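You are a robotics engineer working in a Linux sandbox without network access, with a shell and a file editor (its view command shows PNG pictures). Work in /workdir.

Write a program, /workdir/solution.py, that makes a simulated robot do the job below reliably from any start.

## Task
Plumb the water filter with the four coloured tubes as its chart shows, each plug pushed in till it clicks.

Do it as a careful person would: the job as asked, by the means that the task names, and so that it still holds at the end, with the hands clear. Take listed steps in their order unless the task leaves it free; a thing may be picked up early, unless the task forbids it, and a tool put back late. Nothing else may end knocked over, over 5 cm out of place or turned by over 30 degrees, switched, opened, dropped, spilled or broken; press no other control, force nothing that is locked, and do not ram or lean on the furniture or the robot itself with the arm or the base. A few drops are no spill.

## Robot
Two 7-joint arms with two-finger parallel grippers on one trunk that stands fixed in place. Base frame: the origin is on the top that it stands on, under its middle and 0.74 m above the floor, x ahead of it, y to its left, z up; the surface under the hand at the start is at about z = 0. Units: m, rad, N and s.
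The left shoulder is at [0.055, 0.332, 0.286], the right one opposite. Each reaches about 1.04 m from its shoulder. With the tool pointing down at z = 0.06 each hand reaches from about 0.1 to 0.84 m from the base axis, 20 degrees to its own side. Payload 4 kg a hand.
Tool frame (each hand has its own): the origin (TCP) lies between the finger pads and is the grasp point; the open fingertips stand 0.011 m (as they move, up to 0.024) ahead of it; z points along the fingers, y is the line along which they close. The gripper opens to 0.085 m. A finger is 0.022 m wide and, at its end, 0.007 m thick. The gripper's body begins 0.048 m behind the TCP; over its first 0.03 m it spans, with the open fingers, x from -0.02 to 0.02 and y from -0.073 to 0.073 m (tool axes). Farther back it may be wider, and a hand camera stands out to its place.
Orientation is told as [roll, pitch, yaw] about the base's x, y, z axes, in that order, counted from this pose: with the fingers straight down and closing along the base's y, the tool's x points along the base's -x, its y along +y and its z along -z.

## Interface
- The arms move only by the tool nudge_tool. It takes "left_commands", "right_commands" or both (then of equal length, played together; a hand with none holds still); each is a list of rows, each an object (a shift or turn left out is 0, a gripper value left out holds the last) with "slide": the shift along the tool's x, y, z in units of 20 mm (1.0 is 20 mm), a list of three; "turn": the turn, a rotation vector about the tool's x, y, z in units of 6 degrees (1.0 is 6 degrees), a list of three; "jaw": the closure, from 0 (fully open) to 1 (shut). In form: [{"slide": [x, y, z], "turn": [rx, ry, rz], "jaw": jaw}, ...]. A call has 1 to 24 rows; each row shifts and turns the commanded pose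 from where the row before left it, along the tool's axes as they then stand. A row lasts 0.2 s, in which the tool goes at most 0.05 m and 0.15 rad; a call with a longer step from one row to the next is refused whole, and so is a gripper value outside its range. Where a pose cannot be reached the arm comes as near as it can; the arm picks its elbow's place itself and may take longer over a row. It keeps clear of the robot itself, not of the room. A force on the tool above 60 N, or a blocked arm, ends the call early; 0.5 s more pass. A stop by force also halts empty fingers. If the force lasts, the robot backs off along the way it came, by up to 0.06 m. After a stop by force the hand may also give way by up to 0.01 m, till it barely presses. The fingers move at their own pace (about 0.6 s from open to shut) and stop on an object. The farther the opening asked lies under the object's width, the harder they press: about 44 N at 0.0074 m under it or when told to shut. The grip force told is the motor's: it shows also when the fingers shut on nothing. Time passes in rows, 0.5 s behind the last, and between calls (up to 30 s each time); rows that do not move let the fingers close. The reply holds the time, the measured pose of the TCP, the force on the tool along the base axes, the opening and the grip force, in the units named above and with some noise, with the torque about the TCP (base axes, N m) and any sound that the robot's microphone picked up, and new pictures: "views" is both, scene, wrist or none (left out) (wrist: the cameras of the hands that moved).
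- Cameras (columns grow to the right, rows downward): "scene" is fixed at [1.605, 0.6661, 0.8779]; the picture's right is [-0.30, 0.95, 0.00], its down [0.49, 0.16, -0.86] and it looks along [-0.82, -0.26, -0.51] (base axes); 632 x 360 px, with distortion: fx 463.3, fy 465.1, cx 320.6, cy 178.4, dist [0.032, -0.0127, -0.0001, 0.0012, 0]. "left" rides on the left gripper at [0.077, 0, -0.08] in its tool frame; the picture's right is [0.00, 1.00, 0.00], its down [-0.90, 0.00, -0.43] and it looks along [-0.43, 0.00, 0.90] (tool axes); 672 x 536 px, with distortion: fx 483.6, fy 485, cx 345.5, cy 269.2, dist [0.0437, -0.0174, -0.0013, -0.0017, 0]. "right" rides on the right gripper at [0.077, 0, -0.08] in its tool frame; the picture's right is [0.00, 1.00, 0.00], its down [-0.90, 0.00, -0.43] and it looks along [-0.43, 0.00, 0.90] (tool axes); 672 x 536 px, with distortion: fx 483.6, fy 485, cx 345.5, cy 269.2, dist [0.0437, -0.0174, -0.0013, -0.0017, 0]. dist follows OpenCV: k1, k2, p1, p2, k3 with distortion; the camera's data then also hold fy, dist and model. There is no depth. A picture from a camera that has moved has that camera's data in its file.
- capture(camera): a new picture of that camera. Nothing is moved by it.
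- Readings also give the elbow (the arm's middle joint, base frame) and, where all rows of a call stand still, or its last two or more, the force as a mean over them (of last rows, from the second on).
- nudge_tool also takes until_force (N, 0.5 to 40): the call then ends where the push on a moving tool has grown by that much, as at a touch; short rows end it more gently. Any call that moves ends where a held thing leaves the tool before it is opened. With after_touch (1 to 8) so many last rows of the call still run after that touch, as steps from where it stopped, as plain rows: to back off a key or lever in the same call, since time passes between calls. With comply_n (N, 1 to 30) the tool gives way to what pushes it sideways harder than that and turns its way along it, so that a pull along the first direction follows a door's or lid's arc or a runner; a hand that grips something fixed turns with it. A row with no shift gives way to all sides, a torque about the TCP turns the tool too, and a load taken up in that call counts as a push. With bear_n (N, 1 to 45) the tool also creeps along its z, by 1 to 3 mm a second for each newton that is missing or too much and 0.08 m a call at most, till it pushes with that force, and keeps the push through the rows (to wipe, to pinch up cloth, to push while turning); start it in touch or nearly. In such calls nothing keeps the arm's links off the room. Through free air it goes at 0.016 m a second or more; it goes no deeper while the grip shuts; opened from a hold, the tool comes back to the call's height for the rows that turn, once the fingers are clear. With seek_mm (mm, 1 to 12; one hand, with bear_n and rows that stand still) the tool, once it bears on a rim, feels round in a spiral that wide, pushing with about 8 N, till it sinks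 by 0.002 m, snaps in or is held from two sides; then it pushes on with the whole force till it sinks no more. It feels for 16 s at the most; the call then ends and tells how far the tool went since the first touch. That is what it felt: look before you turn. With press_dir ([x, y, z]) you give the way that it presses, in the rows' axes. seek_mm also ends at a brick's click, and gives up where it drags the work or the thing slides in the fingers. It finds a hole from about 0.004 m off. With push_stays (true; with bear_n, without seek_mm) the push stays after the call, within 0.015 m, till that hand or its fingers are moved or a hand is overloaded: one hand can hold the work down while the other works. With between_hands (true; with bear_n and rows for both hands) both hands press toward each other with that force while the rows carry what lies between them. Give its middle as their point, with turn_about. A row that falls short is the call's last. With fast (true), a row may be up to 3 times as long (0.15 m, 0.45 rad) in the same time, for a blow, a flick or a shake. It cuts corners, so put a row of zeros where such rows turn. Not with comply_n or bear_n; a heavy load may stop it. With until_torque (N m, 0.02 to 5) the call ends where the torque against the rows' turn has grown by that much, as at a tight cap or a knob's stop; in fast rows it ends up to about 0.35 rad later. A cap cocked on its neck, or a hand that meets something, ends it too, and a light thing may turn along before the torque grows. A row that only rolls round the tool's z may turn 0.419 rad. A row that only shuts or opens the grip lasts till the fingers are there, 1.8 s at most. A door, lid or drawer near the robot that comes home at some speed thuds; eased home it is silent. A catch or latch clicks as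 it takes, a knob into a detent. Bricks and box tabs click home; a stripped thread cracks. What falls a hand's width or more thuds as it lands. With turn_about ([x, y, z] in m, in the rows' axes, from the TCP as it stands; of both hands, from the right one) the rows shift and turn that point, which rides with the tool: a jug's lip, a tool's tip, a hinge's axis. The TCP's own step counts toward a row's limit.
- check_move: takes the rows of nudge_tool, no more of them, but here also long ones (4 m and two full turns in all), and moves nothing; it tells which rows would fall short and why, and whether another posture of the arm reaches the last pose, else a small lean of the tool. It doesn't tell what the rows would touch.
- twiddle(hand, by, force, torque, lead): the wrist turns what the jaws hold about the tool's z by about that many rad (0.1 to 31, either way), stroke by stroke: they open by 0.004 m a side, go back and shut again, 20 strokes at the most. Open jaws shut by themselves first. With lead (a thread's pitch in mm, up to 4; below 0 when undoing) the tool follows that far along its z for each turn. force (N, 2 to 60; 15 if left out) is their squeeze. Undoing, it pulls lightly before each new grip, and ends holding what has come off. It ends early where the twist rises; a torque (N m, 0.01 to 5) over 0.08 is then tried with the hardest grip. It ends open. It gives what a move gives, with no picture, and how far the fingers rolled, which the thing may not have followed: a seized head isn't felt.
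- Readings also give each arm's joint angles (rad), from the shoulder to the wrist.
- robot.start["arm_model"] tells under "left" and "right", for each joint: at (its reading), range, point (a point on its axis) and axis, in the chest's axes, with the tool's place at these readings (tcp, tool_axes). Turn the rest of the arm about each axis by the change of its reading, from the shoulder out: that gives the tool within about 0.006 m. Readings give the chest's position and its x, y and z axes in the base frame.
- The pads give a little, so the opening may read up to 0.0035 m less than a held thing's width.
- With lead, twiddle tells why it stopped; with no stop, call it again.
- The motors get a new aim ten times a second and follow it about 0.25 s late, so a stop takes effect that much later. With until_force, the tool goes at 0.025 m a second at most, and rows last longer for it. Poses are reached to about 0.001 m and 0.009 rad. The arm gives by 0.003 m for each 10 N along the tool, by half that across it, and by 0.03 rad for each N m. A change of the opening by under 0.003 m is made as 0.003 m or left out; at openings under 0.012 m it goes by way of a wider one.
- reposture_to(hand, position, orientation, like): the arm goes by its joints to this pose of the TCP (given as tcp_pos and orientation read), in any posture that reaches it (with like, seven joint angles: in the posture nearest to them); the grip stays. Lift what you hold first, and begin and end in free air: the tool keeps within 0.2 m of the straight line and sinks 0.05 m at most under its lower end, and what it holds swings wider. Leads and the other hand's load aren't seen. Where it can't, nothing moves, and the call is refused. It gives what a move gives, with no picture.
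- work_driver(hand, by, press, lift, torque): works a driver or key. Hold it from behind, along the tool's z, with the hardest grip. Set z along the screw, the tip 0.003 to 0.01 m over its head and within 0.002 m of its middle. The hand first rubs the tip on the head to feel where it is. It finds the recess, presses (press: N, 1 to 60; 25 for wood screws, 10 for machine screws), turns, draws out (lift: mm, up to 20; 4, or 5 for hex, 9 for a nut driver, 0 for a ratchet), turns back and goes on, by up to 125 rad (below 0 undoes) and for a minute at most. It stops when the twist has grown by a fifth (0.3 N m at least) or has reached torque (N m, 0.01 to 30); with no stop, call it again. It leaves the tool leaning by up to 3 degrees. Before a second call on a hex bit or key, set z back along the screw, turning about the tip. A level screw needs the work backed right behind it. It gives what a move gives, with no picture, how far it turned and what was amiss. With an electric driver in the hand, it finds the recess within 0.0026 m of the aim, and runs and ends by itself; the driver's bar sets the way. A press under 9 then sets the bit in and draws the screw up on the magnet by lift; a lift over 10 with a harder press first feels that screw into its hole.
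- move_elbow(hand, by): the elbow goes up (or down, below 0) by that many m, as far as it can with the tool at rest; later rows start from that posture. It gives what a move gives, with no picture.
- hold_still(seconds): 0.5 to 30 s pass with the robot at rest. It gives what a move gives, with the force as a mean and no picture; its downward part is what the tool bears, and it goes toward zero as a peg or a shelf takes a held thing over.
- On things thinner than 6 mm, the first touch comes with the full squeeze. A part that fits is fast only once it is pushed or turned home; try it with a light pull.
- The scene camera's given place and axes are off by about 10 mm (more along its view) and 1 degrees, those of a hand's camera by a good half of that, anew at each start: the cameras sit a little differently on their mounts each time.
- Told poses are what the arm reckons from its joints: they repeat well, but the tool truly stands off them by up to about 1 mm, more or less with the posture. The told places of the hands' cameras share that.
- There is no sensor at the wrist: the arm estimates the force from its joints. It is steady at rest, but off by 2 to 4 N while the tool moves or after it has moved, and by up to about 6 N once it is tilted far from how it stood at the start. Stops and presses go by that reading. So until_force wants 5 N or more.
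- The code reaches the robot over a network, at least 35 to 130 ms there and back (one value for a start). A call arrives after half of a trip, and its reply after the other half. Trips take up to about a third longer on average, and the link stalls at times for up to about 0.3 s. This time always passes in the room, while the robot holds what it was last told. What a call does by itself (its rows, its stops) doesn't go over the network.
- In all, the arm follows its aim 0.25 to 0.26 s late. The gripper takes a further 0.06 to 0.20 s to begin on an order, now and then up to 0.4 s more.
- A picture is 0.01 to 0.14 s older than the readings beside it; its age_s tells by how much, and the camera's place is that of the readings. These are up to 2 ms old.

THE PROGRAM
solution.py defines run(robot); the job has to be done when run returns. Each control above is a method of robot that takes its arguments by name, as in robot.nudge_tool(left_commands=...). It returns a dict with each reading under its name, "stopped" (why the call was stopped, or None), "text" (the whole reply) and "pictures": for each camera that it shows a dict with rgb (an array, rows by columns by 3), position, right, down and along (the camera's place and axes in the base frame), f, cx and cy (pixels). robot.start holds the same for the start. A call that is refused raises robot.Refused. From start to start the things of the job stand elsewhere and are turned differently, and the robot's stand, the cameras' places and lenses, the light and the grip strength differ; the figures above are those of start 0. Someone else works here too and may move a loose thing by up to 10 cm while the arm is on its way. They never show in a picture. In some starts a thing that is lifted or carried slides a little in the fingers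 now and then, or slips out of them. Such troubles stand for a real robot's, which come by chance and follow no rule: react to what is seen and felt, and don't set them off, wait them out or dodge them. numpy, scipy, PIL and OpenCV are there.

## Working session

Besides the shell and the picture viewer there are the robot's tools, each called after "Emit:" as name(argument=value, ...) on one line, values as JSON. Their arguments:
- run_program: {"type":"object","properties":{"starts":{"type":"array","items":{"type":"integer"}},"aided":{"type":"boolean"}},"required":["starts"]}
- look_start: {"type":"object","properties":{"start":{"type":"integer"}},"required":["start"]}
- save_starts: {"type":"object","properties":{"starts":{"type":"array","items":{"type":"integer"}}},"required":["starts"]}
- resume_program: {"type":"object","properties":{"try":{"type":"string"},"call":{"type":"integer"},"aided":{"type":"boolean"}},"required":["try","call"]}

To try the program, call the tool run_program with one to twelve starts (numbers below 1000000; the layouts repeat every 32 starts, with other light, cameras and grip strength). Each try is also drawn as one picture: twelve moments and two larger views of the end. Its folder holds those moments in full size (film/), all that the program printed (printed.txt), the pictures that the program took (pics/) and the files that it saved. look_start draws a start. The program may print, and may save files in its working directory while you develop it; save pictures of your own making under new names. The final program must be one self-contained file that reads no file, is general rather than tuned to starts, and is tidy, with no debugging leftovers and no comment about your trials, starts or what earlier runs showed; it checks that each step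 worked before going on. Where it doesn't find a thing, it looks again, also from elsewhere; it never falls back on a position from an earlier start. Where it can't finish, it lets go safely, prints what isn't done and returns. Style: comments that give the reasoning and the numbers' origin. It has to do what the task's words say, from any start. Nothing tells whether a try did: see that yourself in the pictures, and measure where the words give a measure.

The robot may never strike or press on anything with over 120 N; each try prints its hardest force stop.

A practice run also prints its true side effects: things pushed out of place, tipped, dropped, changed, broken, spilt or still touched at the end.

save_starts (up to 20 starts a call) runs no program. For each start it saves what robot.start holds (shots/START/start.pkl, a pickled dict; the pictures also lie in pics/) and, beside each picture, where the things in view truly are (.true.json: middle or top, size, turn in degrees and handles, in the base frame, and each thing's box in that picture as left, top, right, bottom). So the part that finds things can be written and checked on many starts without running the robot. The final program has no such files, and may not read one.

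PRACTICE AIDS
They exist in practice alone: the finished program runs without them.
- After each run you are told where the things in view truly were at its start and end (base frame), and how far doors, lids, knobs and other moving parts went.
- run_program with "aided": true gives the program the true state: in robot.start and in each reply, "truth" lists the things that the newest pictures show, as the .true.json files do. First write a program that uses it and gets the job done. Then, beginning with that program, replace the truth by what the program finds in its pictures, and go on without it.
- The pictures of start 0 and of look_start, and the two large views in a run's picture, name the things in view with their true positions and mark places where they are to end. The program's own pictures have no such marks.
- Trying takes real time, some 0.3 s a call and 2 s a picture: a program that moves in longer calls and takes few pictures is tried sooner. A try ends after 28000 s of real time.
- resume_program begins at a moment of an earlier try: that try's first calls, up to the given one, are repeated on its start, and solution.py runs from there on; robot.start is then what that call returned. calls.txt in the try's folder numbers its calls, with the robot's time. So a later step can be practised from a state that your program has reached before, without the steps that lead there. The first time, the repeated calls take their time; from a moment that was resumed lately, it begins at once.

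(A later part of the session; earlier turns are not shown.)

View /workdir/chk/end_068_start452.png

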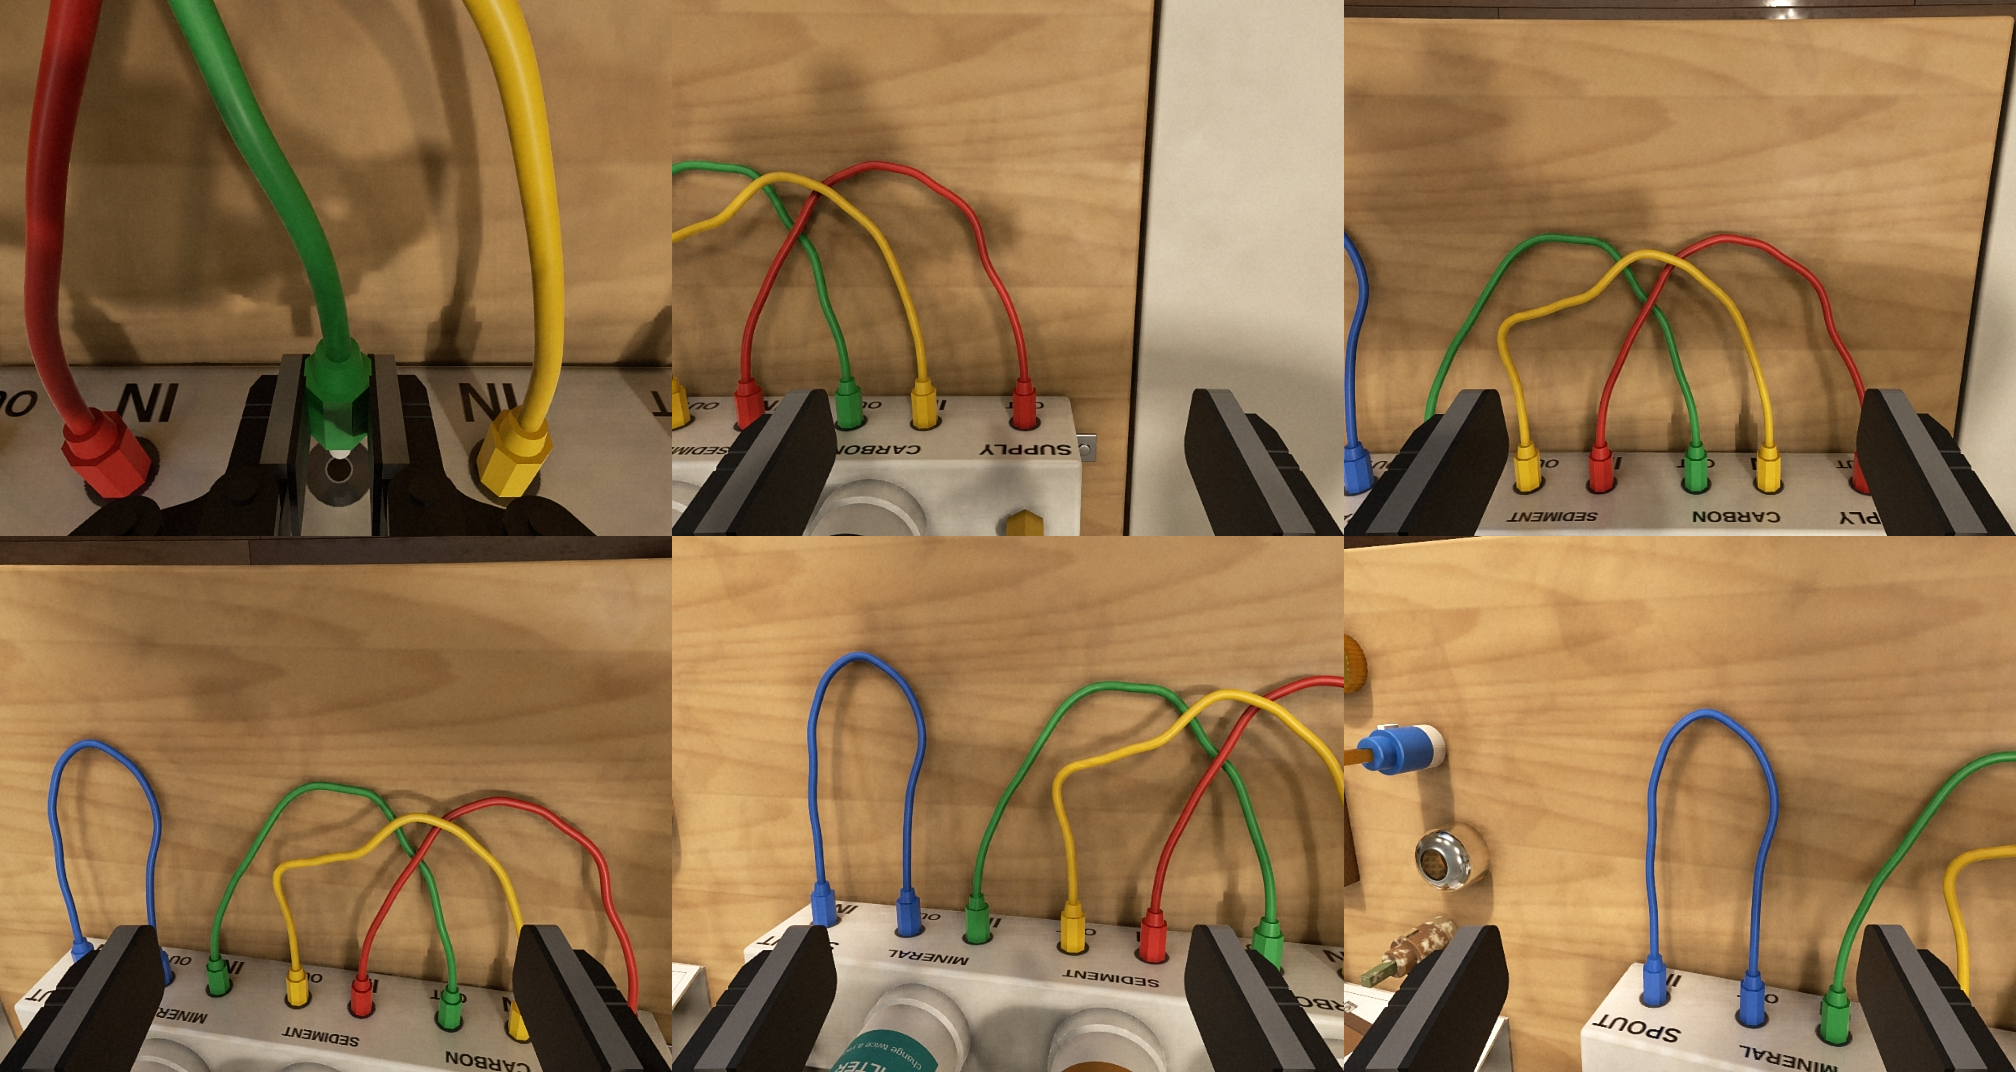

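View /workdir/chk/end_069_start461.png

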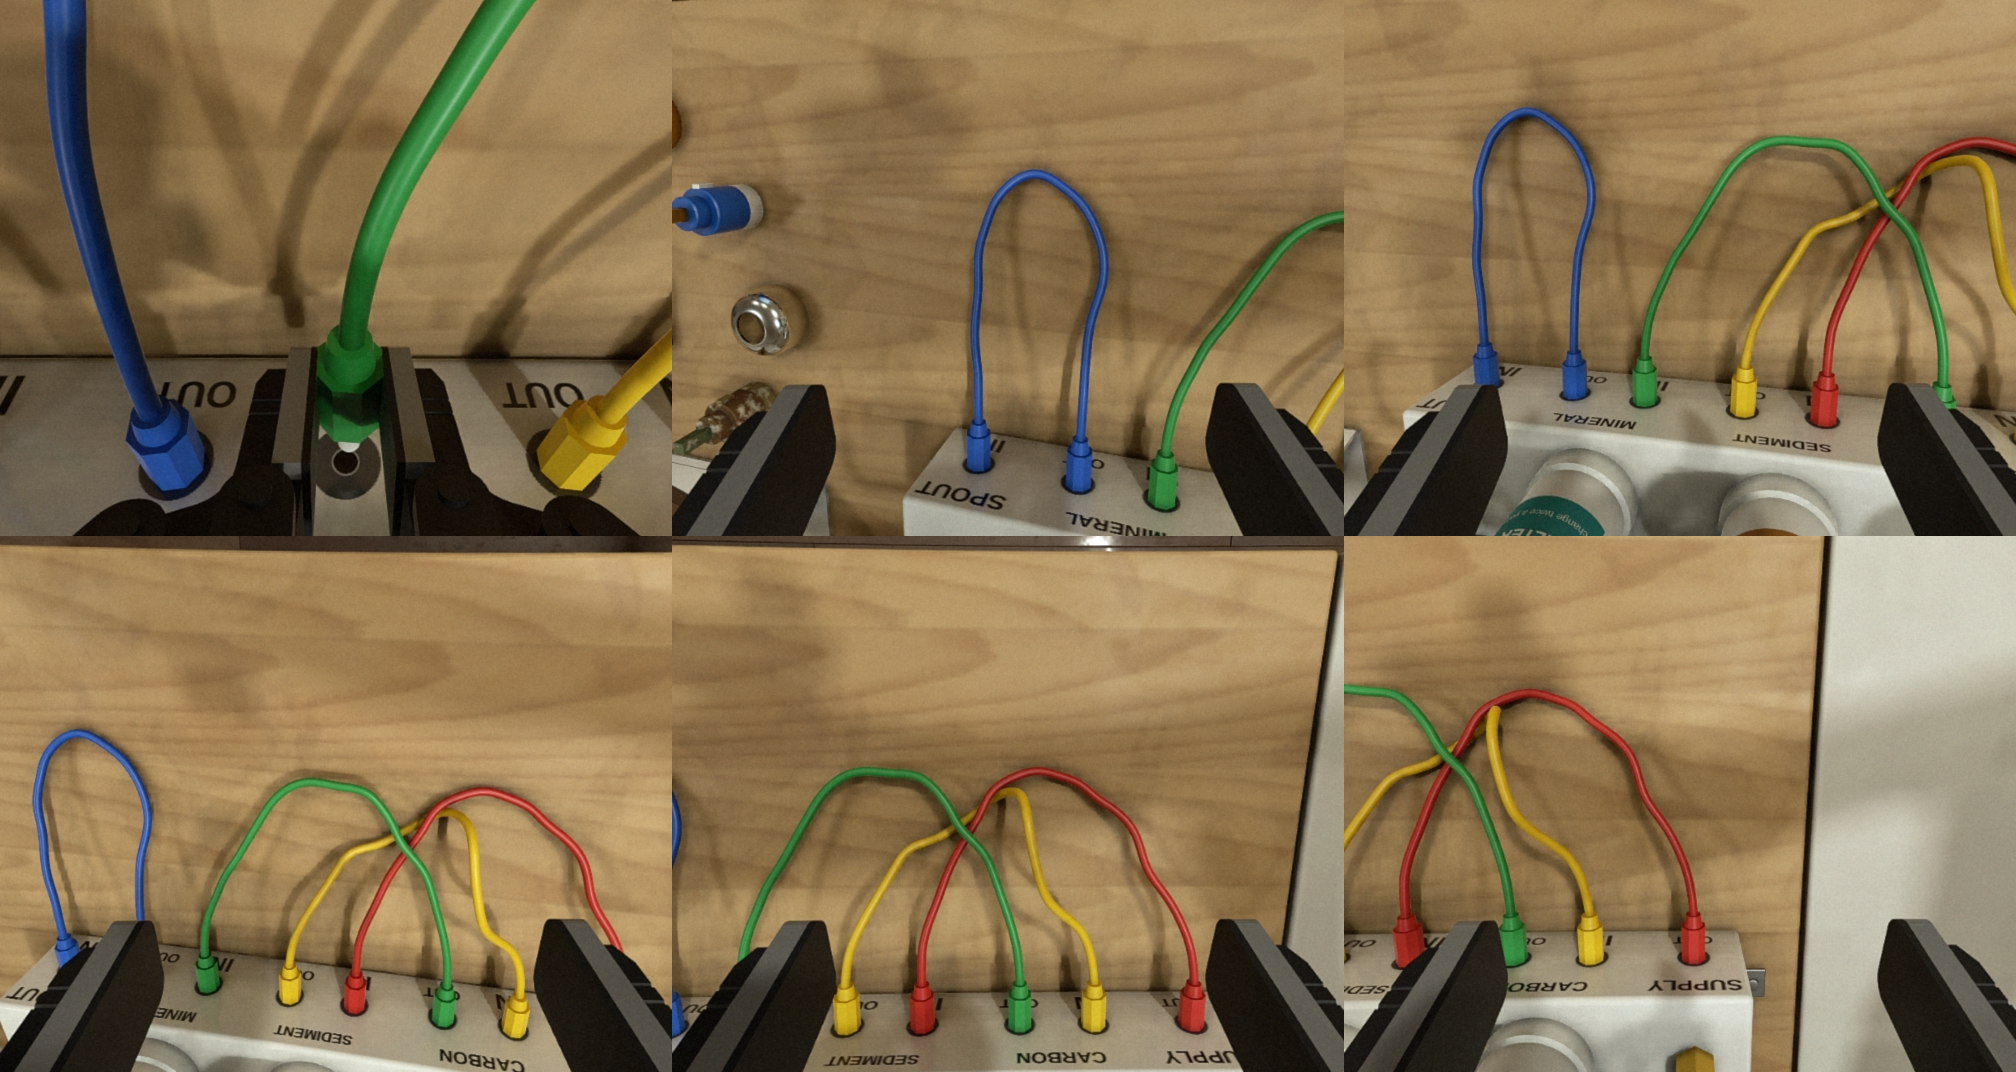

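View /workdir/chk/end_069_start464.png

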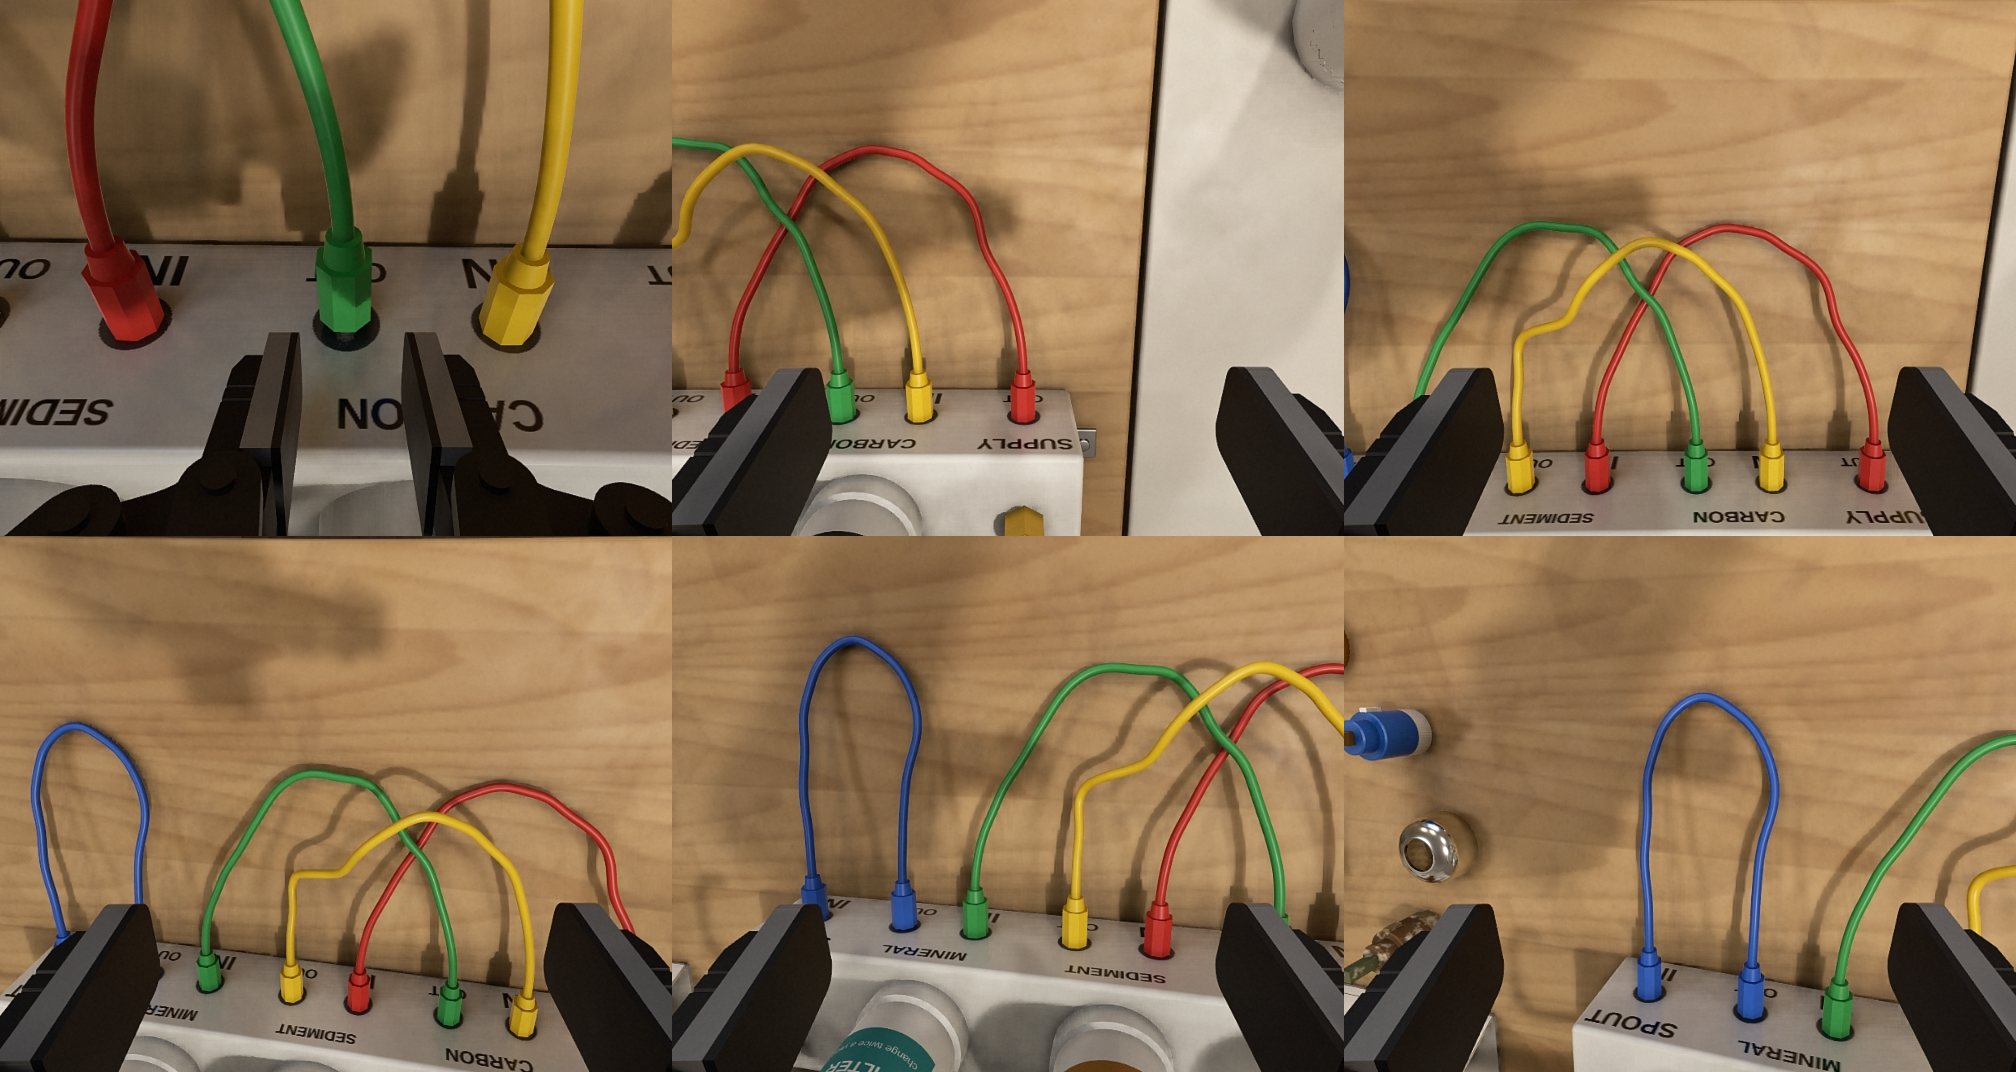

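View /workdir/chk/end_069_start466.png

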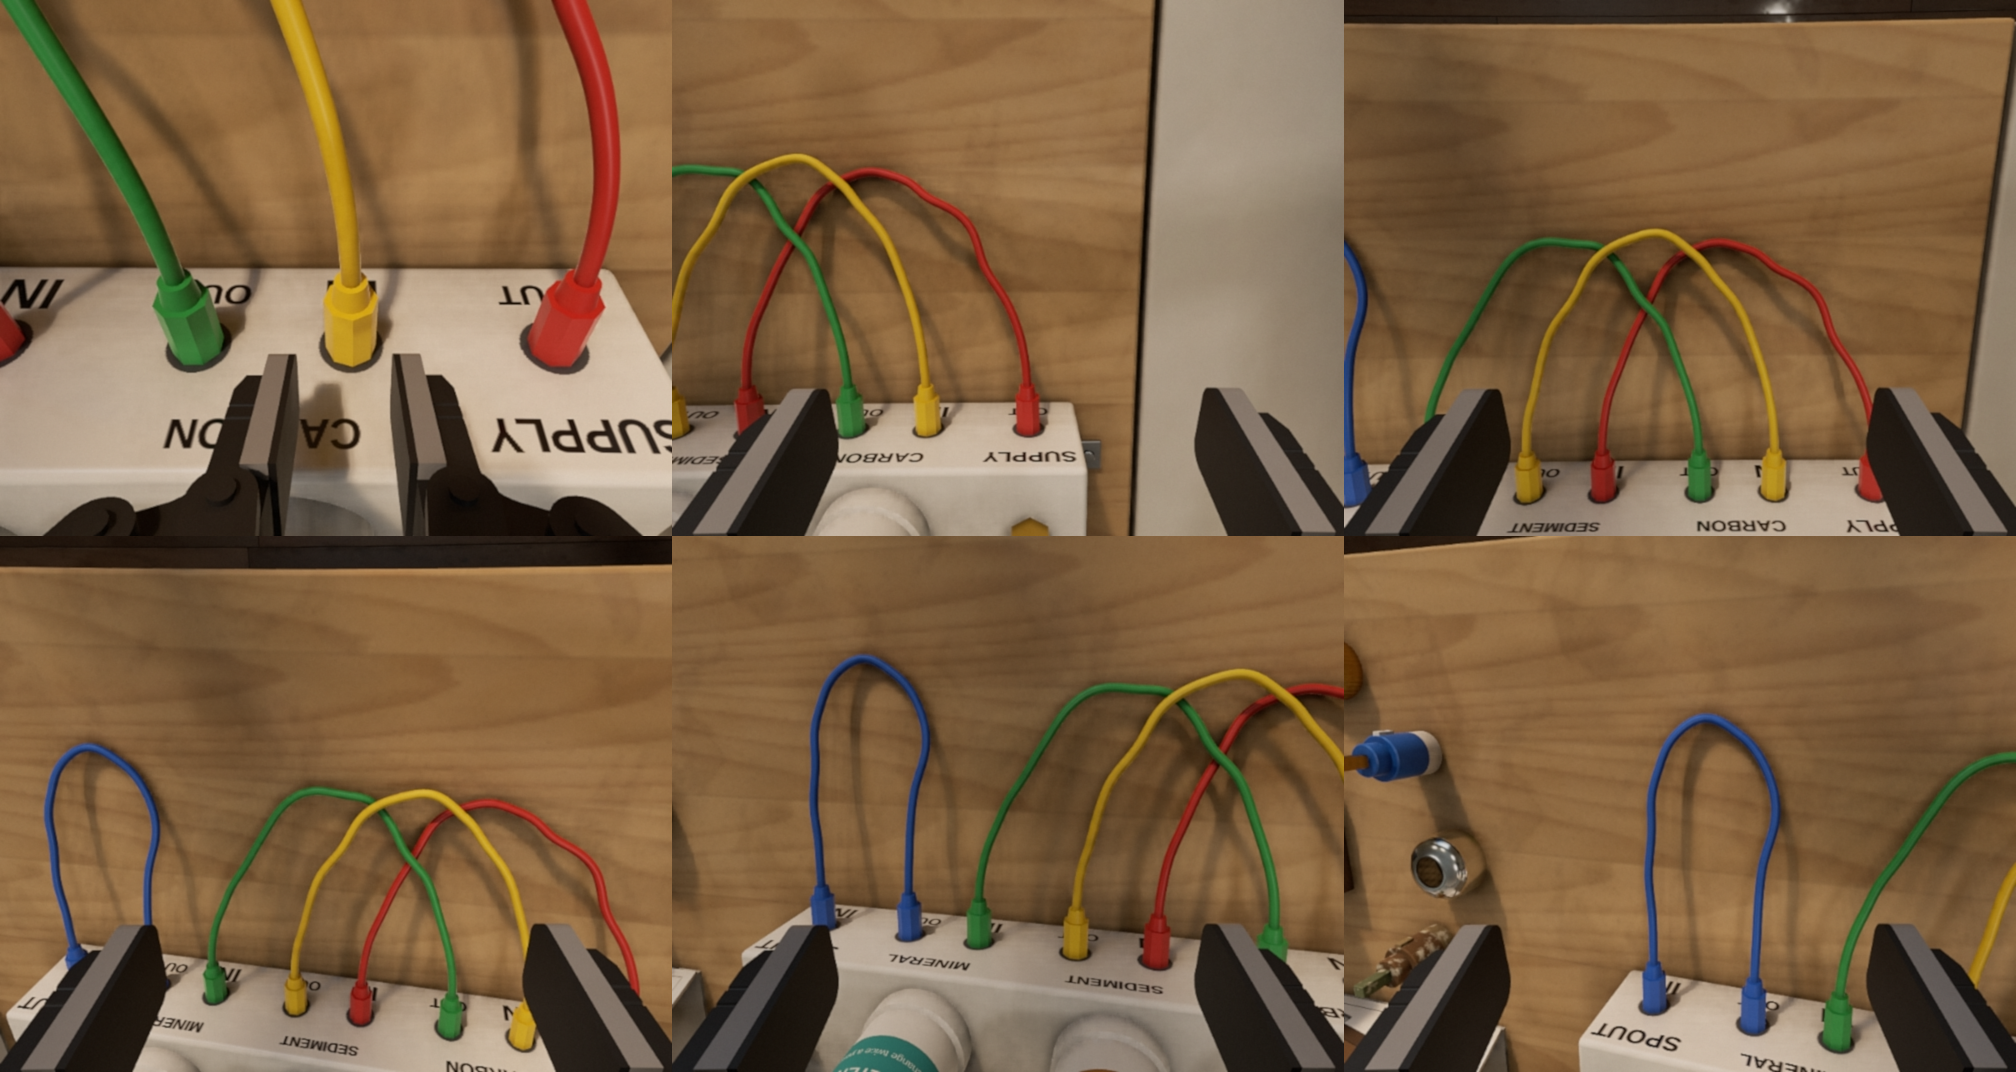

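View /workdir/chk/end_070_start478.png

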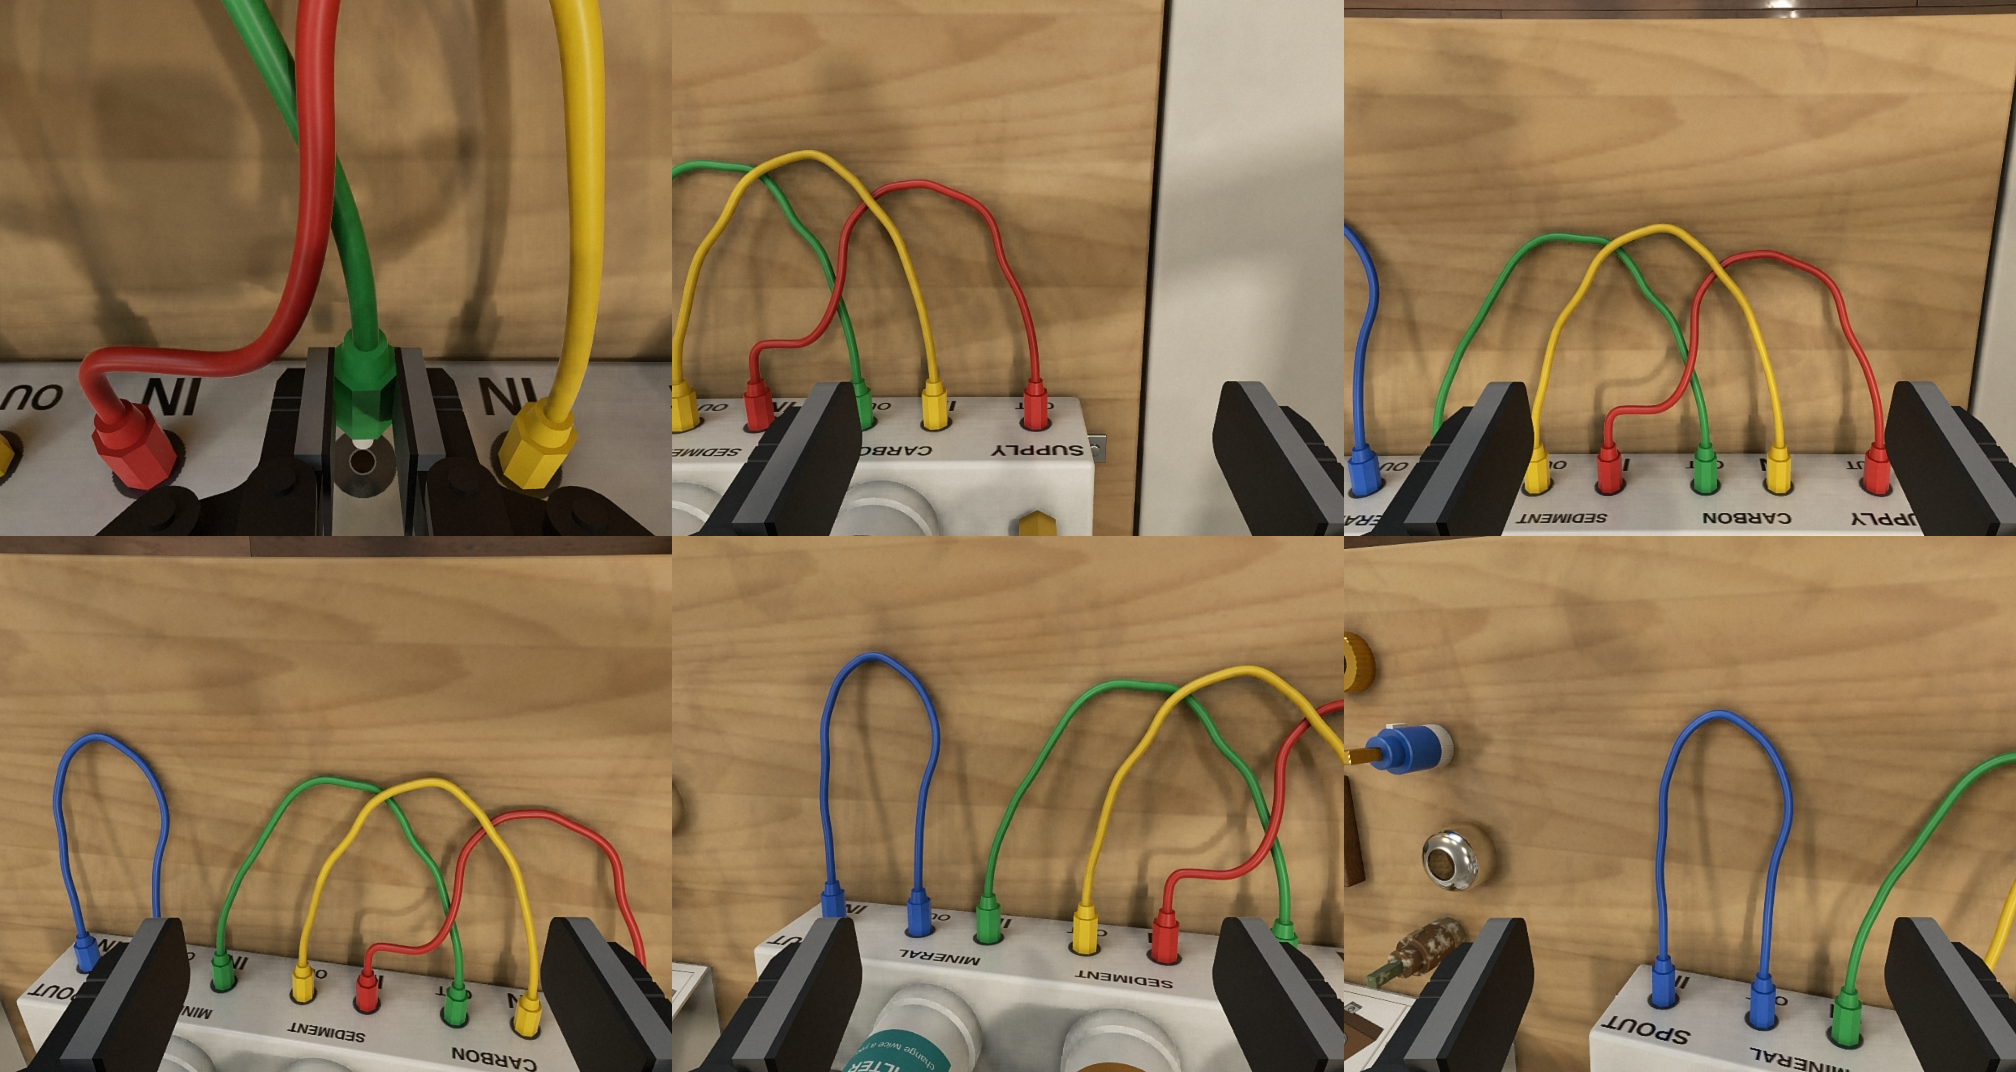

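View /workdir/chk/end_070_start471.png

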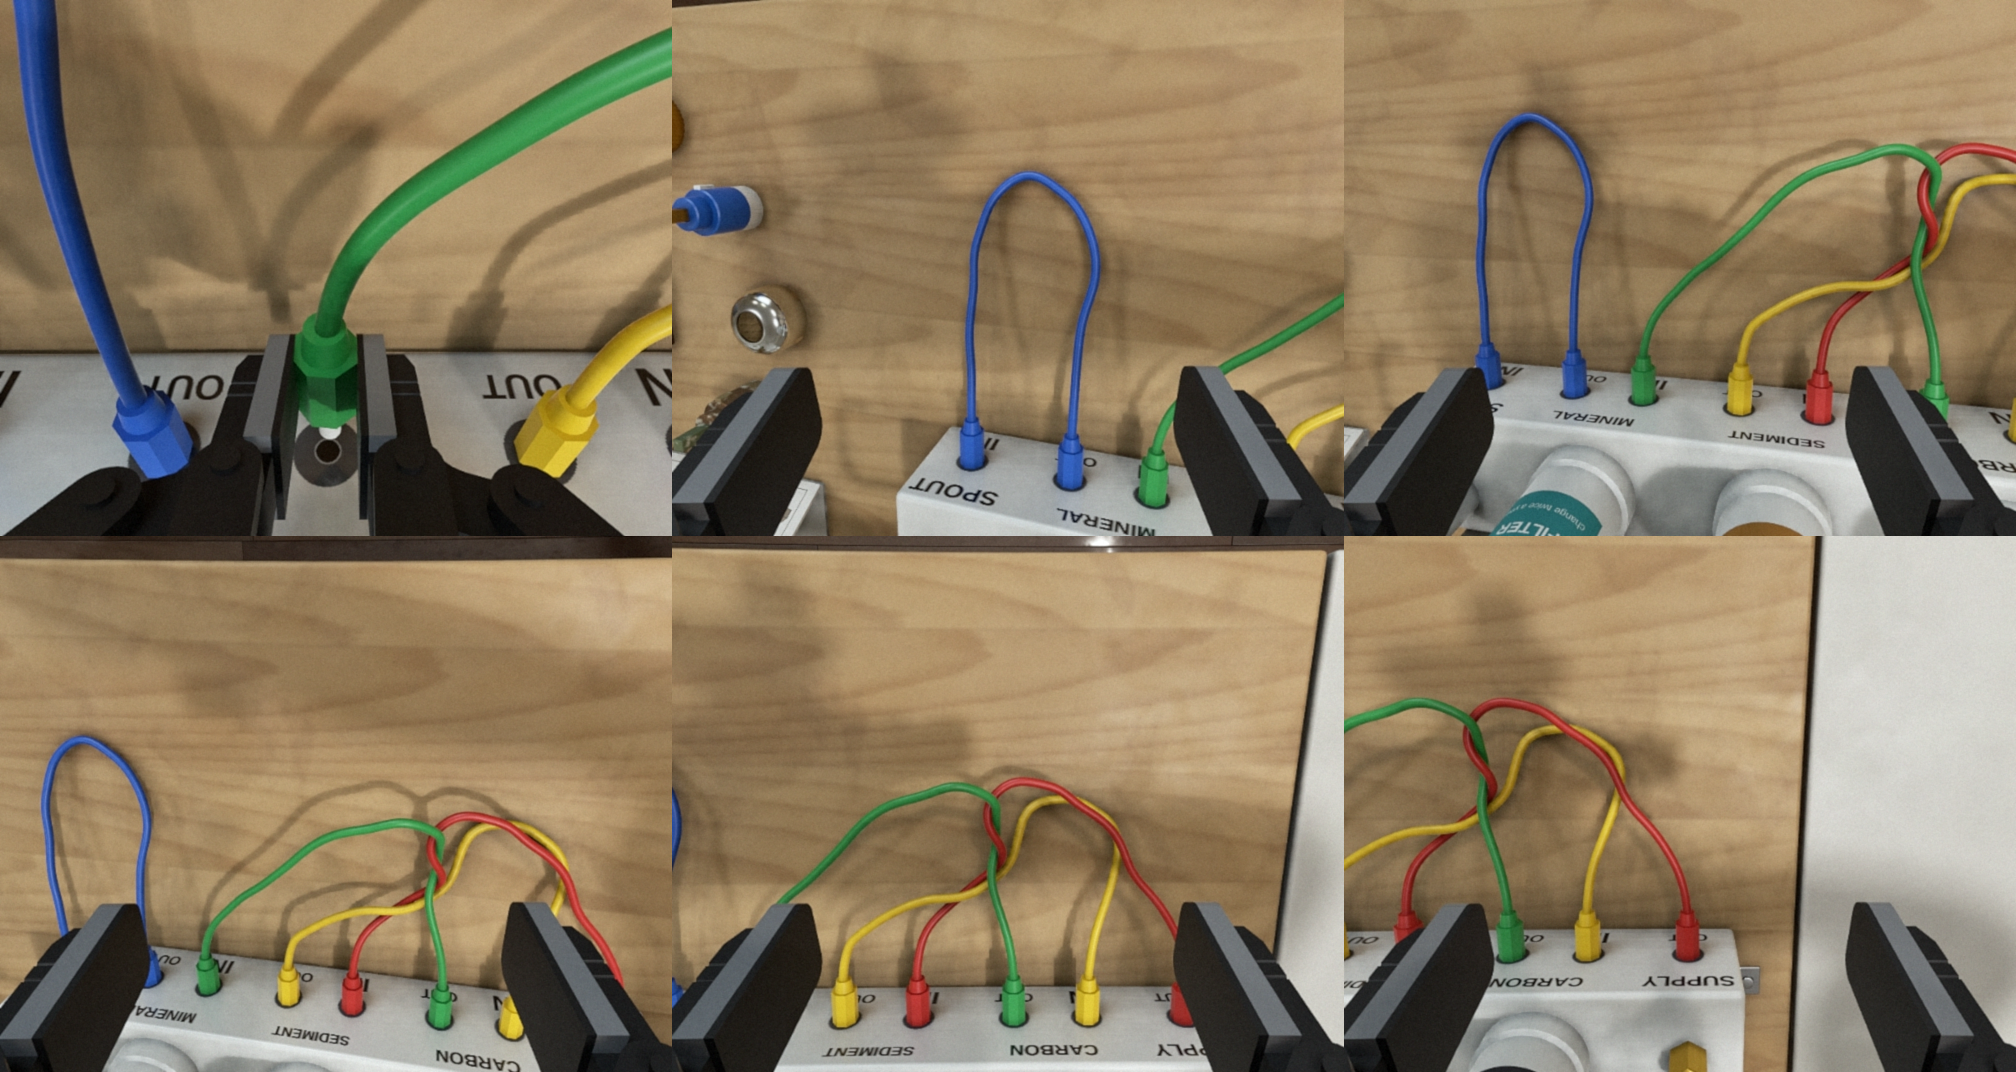

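```bash
cd /workdir && cat runs/069_start464/printed.txt; awk '{ if ($1+0>=400) print }' runs/069_start464/calls.txt | cut -c1-260 | tail -50; python3 - <<'E'
from PIL import Image
d="runs/069_start464/pics/"
import glob,os
fs=sorted([f for f in glob.glob(d+"*.png")],key=lambda f:int(os.path.basename(f).split('_')[0]))
print([os.path.basename(f) for f in fs[-12:]])
a=Image.open(d+"431_right.png").crop((150,420,560,520)).resize((410*4,400),Image.LANCZOS)
b=Image.open(d+"429_right.png").crop((20,350,430,450)).resize((410*4,400),Image.LANCZOS)
c=Image.open("runs/069_start466/pics/455_left.png").crop((150,430,560,530)).resize((410*4,400),Image.LANCZOS)
W=Image.new('RGB',(1640,1200));W.paste(a,(0,0));W.paste(b,(0,400));W.paste(c,(0,800));W.save("chk/z464.png")
E
```

```text
All eight plugs have clicked and are home.
['376_right.png', '378_right.png', '383_right.png', '386_right.png', '391_right.png', '398_right.png', '416_right.png', '429_right.png', '431_right.png', '435_right.png', '437_right.png', '439_right.png']
```

View /workdir/chk/z464.png

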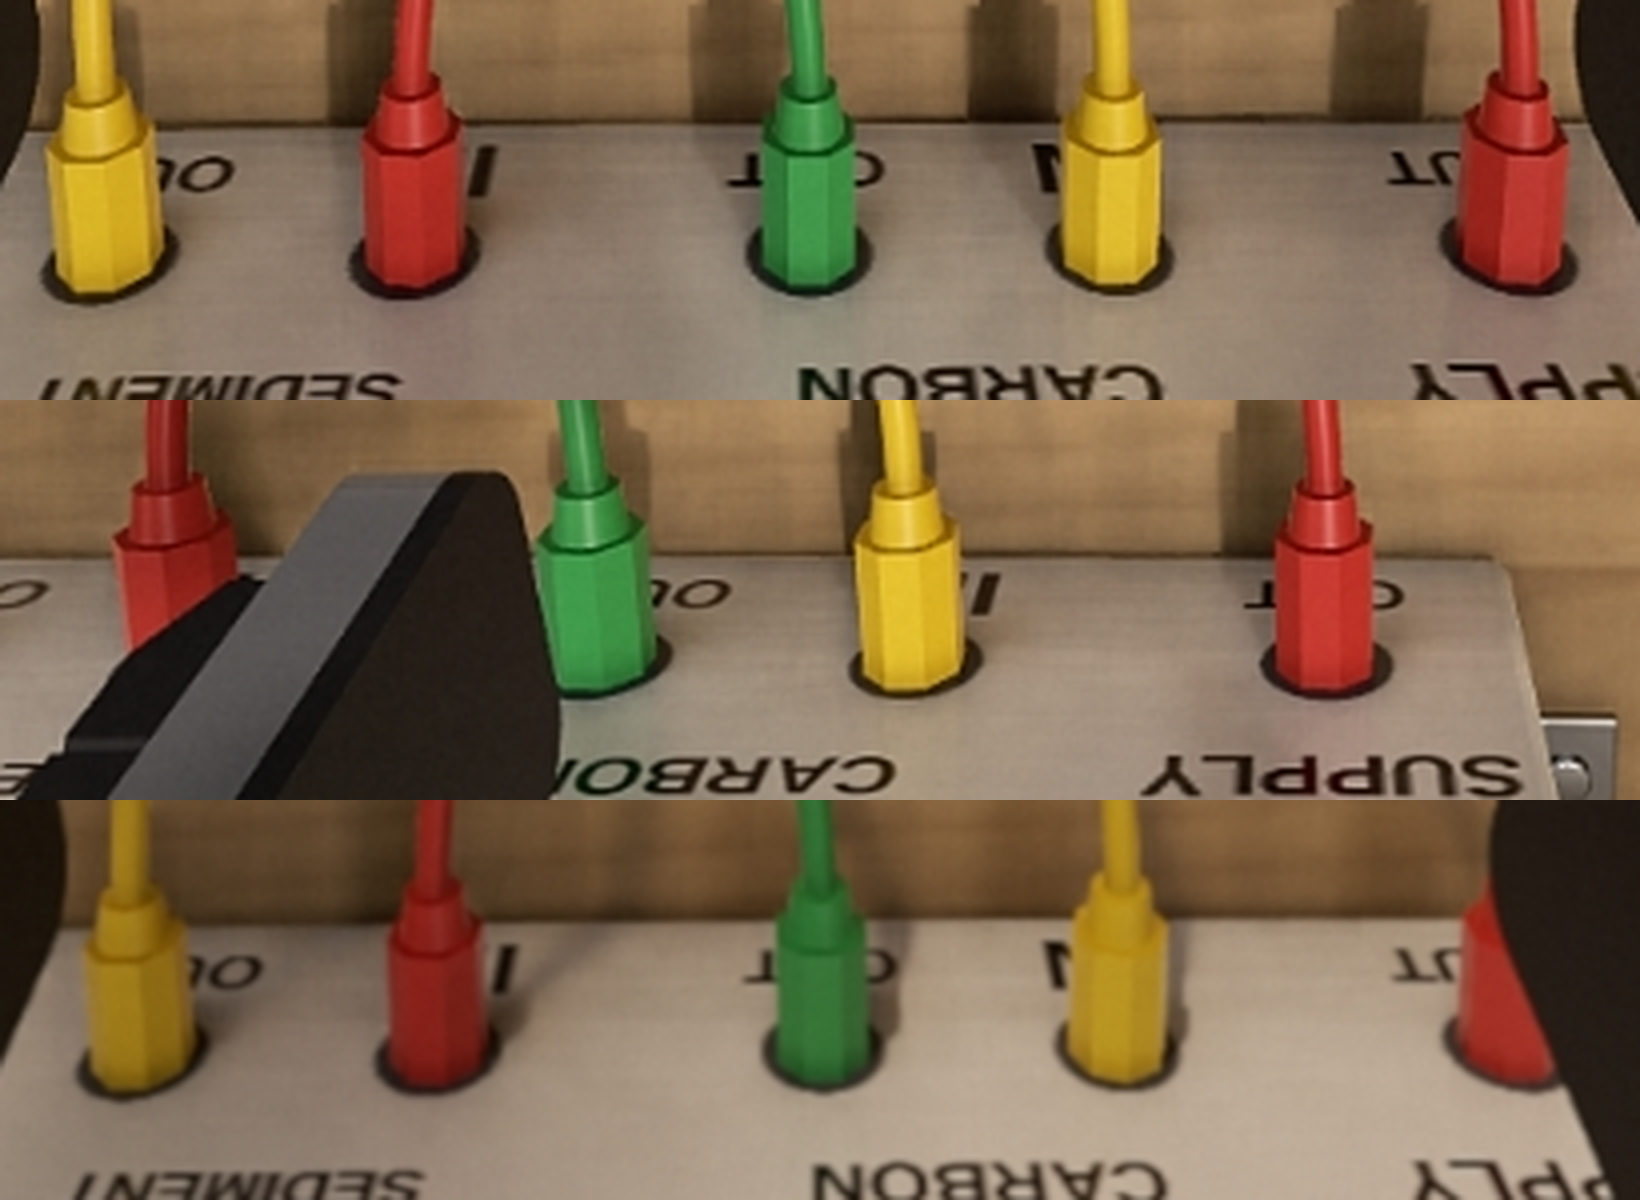

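```bash
cd /workdir && tail -45 runs/069_start464/calls.txt | cut -c1-220; echo; grep -n "def \|click" solution.py | sed -n 1,400p | grep -i -n "click\|home\|push\|seat\|insert"; echo; cat runs/06[89]_*/printed.txt runs/070_*/printed.txt | cut -c1-80 | sort | uniq -c
```

```text
350 569.5 s nudge_tool
351 570.5 s nudge_tool
352 573.3 s nudge_tool
353 575.1 s nudge_tool
354 577.3 s nudge_tool
355 577.3 s capture
356 578.8 s nudge_tool
357 580.6 s nudge_tool
358 581.6 s nudge_tool
359 582.6 s nudge_tool
360 583.5 s nudge_tool
361 584.5 s nudge_tool
362 585.5 s nudge_tool
363 586.5 s nudge_tool
364 587.5 s nudge_tool
365 588.5 s nudge_tool
366 589.6 s nudge_tool
367 590.8 s nudge_tool
368 592.0 s nudge_tool
369 593.1 s nudge_tool
370 594.1 s nudge_tool
371 594.9 s nudge_tool
372 595.0 s capture
373 596.0 s nudge_tool
374 598.4 s nudge_tool
375 599.6 s nudge_tool
376 600.4 s nudge_tool
377 601.4 s nudge_tool
378 602.4 s nudge_tool
379 603.3 s nudge_tool
380 604.5 s nudge_tool
381 605.7 s nudge_tool
382 614.9 s nudge_tool
383 616.1 s nudge_tool
384 616.2 s capture
385 617.9 s nudge_tool
386 618.0 s capture
387 619.3 s reposture_to
388 620.7 s reposture_to
389 621.9 s nudge_tool
390 622.0 s capture
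391 623.6 s nudge_tool
392 623.7 s capture
393 625.1 s nudge_tool
394 625.2 s capture

1:6:draws a covered one into the open, or presses one home that has not clicked.
48:458:HOME = 0.0105                           # how far before the face the middle of a plug is once it has clicked
124:1300:DEPTH = TIP - HOME        # how deep the stem is in once it has clicked
129:1332:def over_socket(home):
131:1349:def push_home(arm, mouth):
132:1350:    """Pushes the plug, whose stem is in its socket, till it clicks; tells whether it did. The arm and
133:1356:    def push(lower, pitch):
137:1393:    """Takes a plug to its socket and pushes it in; tells whether it clicked. woven says that its tube
138:1412:            clicked = push_home(arm, mouth)
139:1415:            return clicked or press_home(arm, *look_at_socket(arm, held.colour, socket))
142:1439:def press_home(arm, grip, out):
143:1440:    """Pushes on a plug that stands out of its socket by so much; tells whether it clicked."""
144:1442:    clicked = push_home(arm, grip.thing.at((HOME + out) * X))
145:1444:    return clicked
149:1506:    it has gone since its last click."""
165:1640:    """Plugs in a loose plug, or else brings it to where that can be done. Tells whether it clicked."""
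167:1661:def seems_fast(out, clicked, presses):
168:1663:    millimetre, and friction holds a plug short of it against a light pull, so only the click is proof.
169:1664:    After the click a plug has 1.4 mm of play or more. A click may also go unheard: the more pushes
170:1666:    return out < 0.0014 * clicked + 0.0003 * presses
171:1669:def plumb(arm, chart, home, clicked):
172:1671:    those whose plugs are home and still show there, and those that have been heard to click."""
173:1679:            # A plug that has clicked may well be hidden under another tube.
174:1695:                if seems_fast(out, socket in clicked, presses[socket]):
175:1698:                click = socket not in home and press_home(arm, grip, out)
176:1703:                click = fetch(arm, scene, Step(scene, tubes, tube, plug, socket))
177:1706:            if click:
178:1708:                clicked.add(socket)
180:1721:    chart, home, clicked = None, set(), set()
182:1731:        plumb(arm, chart, home, clicked)
183:1738:    elif all_but(clicked):
184:1739:        print("All plugs are pushed in, but no click was heard from", all_but(clicked))
185:1741:        print("All eight plugs have clicked and are home.")

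     32 All eight plugs have clicked and are home.
      7 Setback: no room for the fingers on the tube
      1 Setback: stopped in row 10 (left hand): the force on the tool changed by as much
      5 Setback: the fingers landed on something
      4 Setback: the fingers missed
      5 Setback: the plug has moved
```

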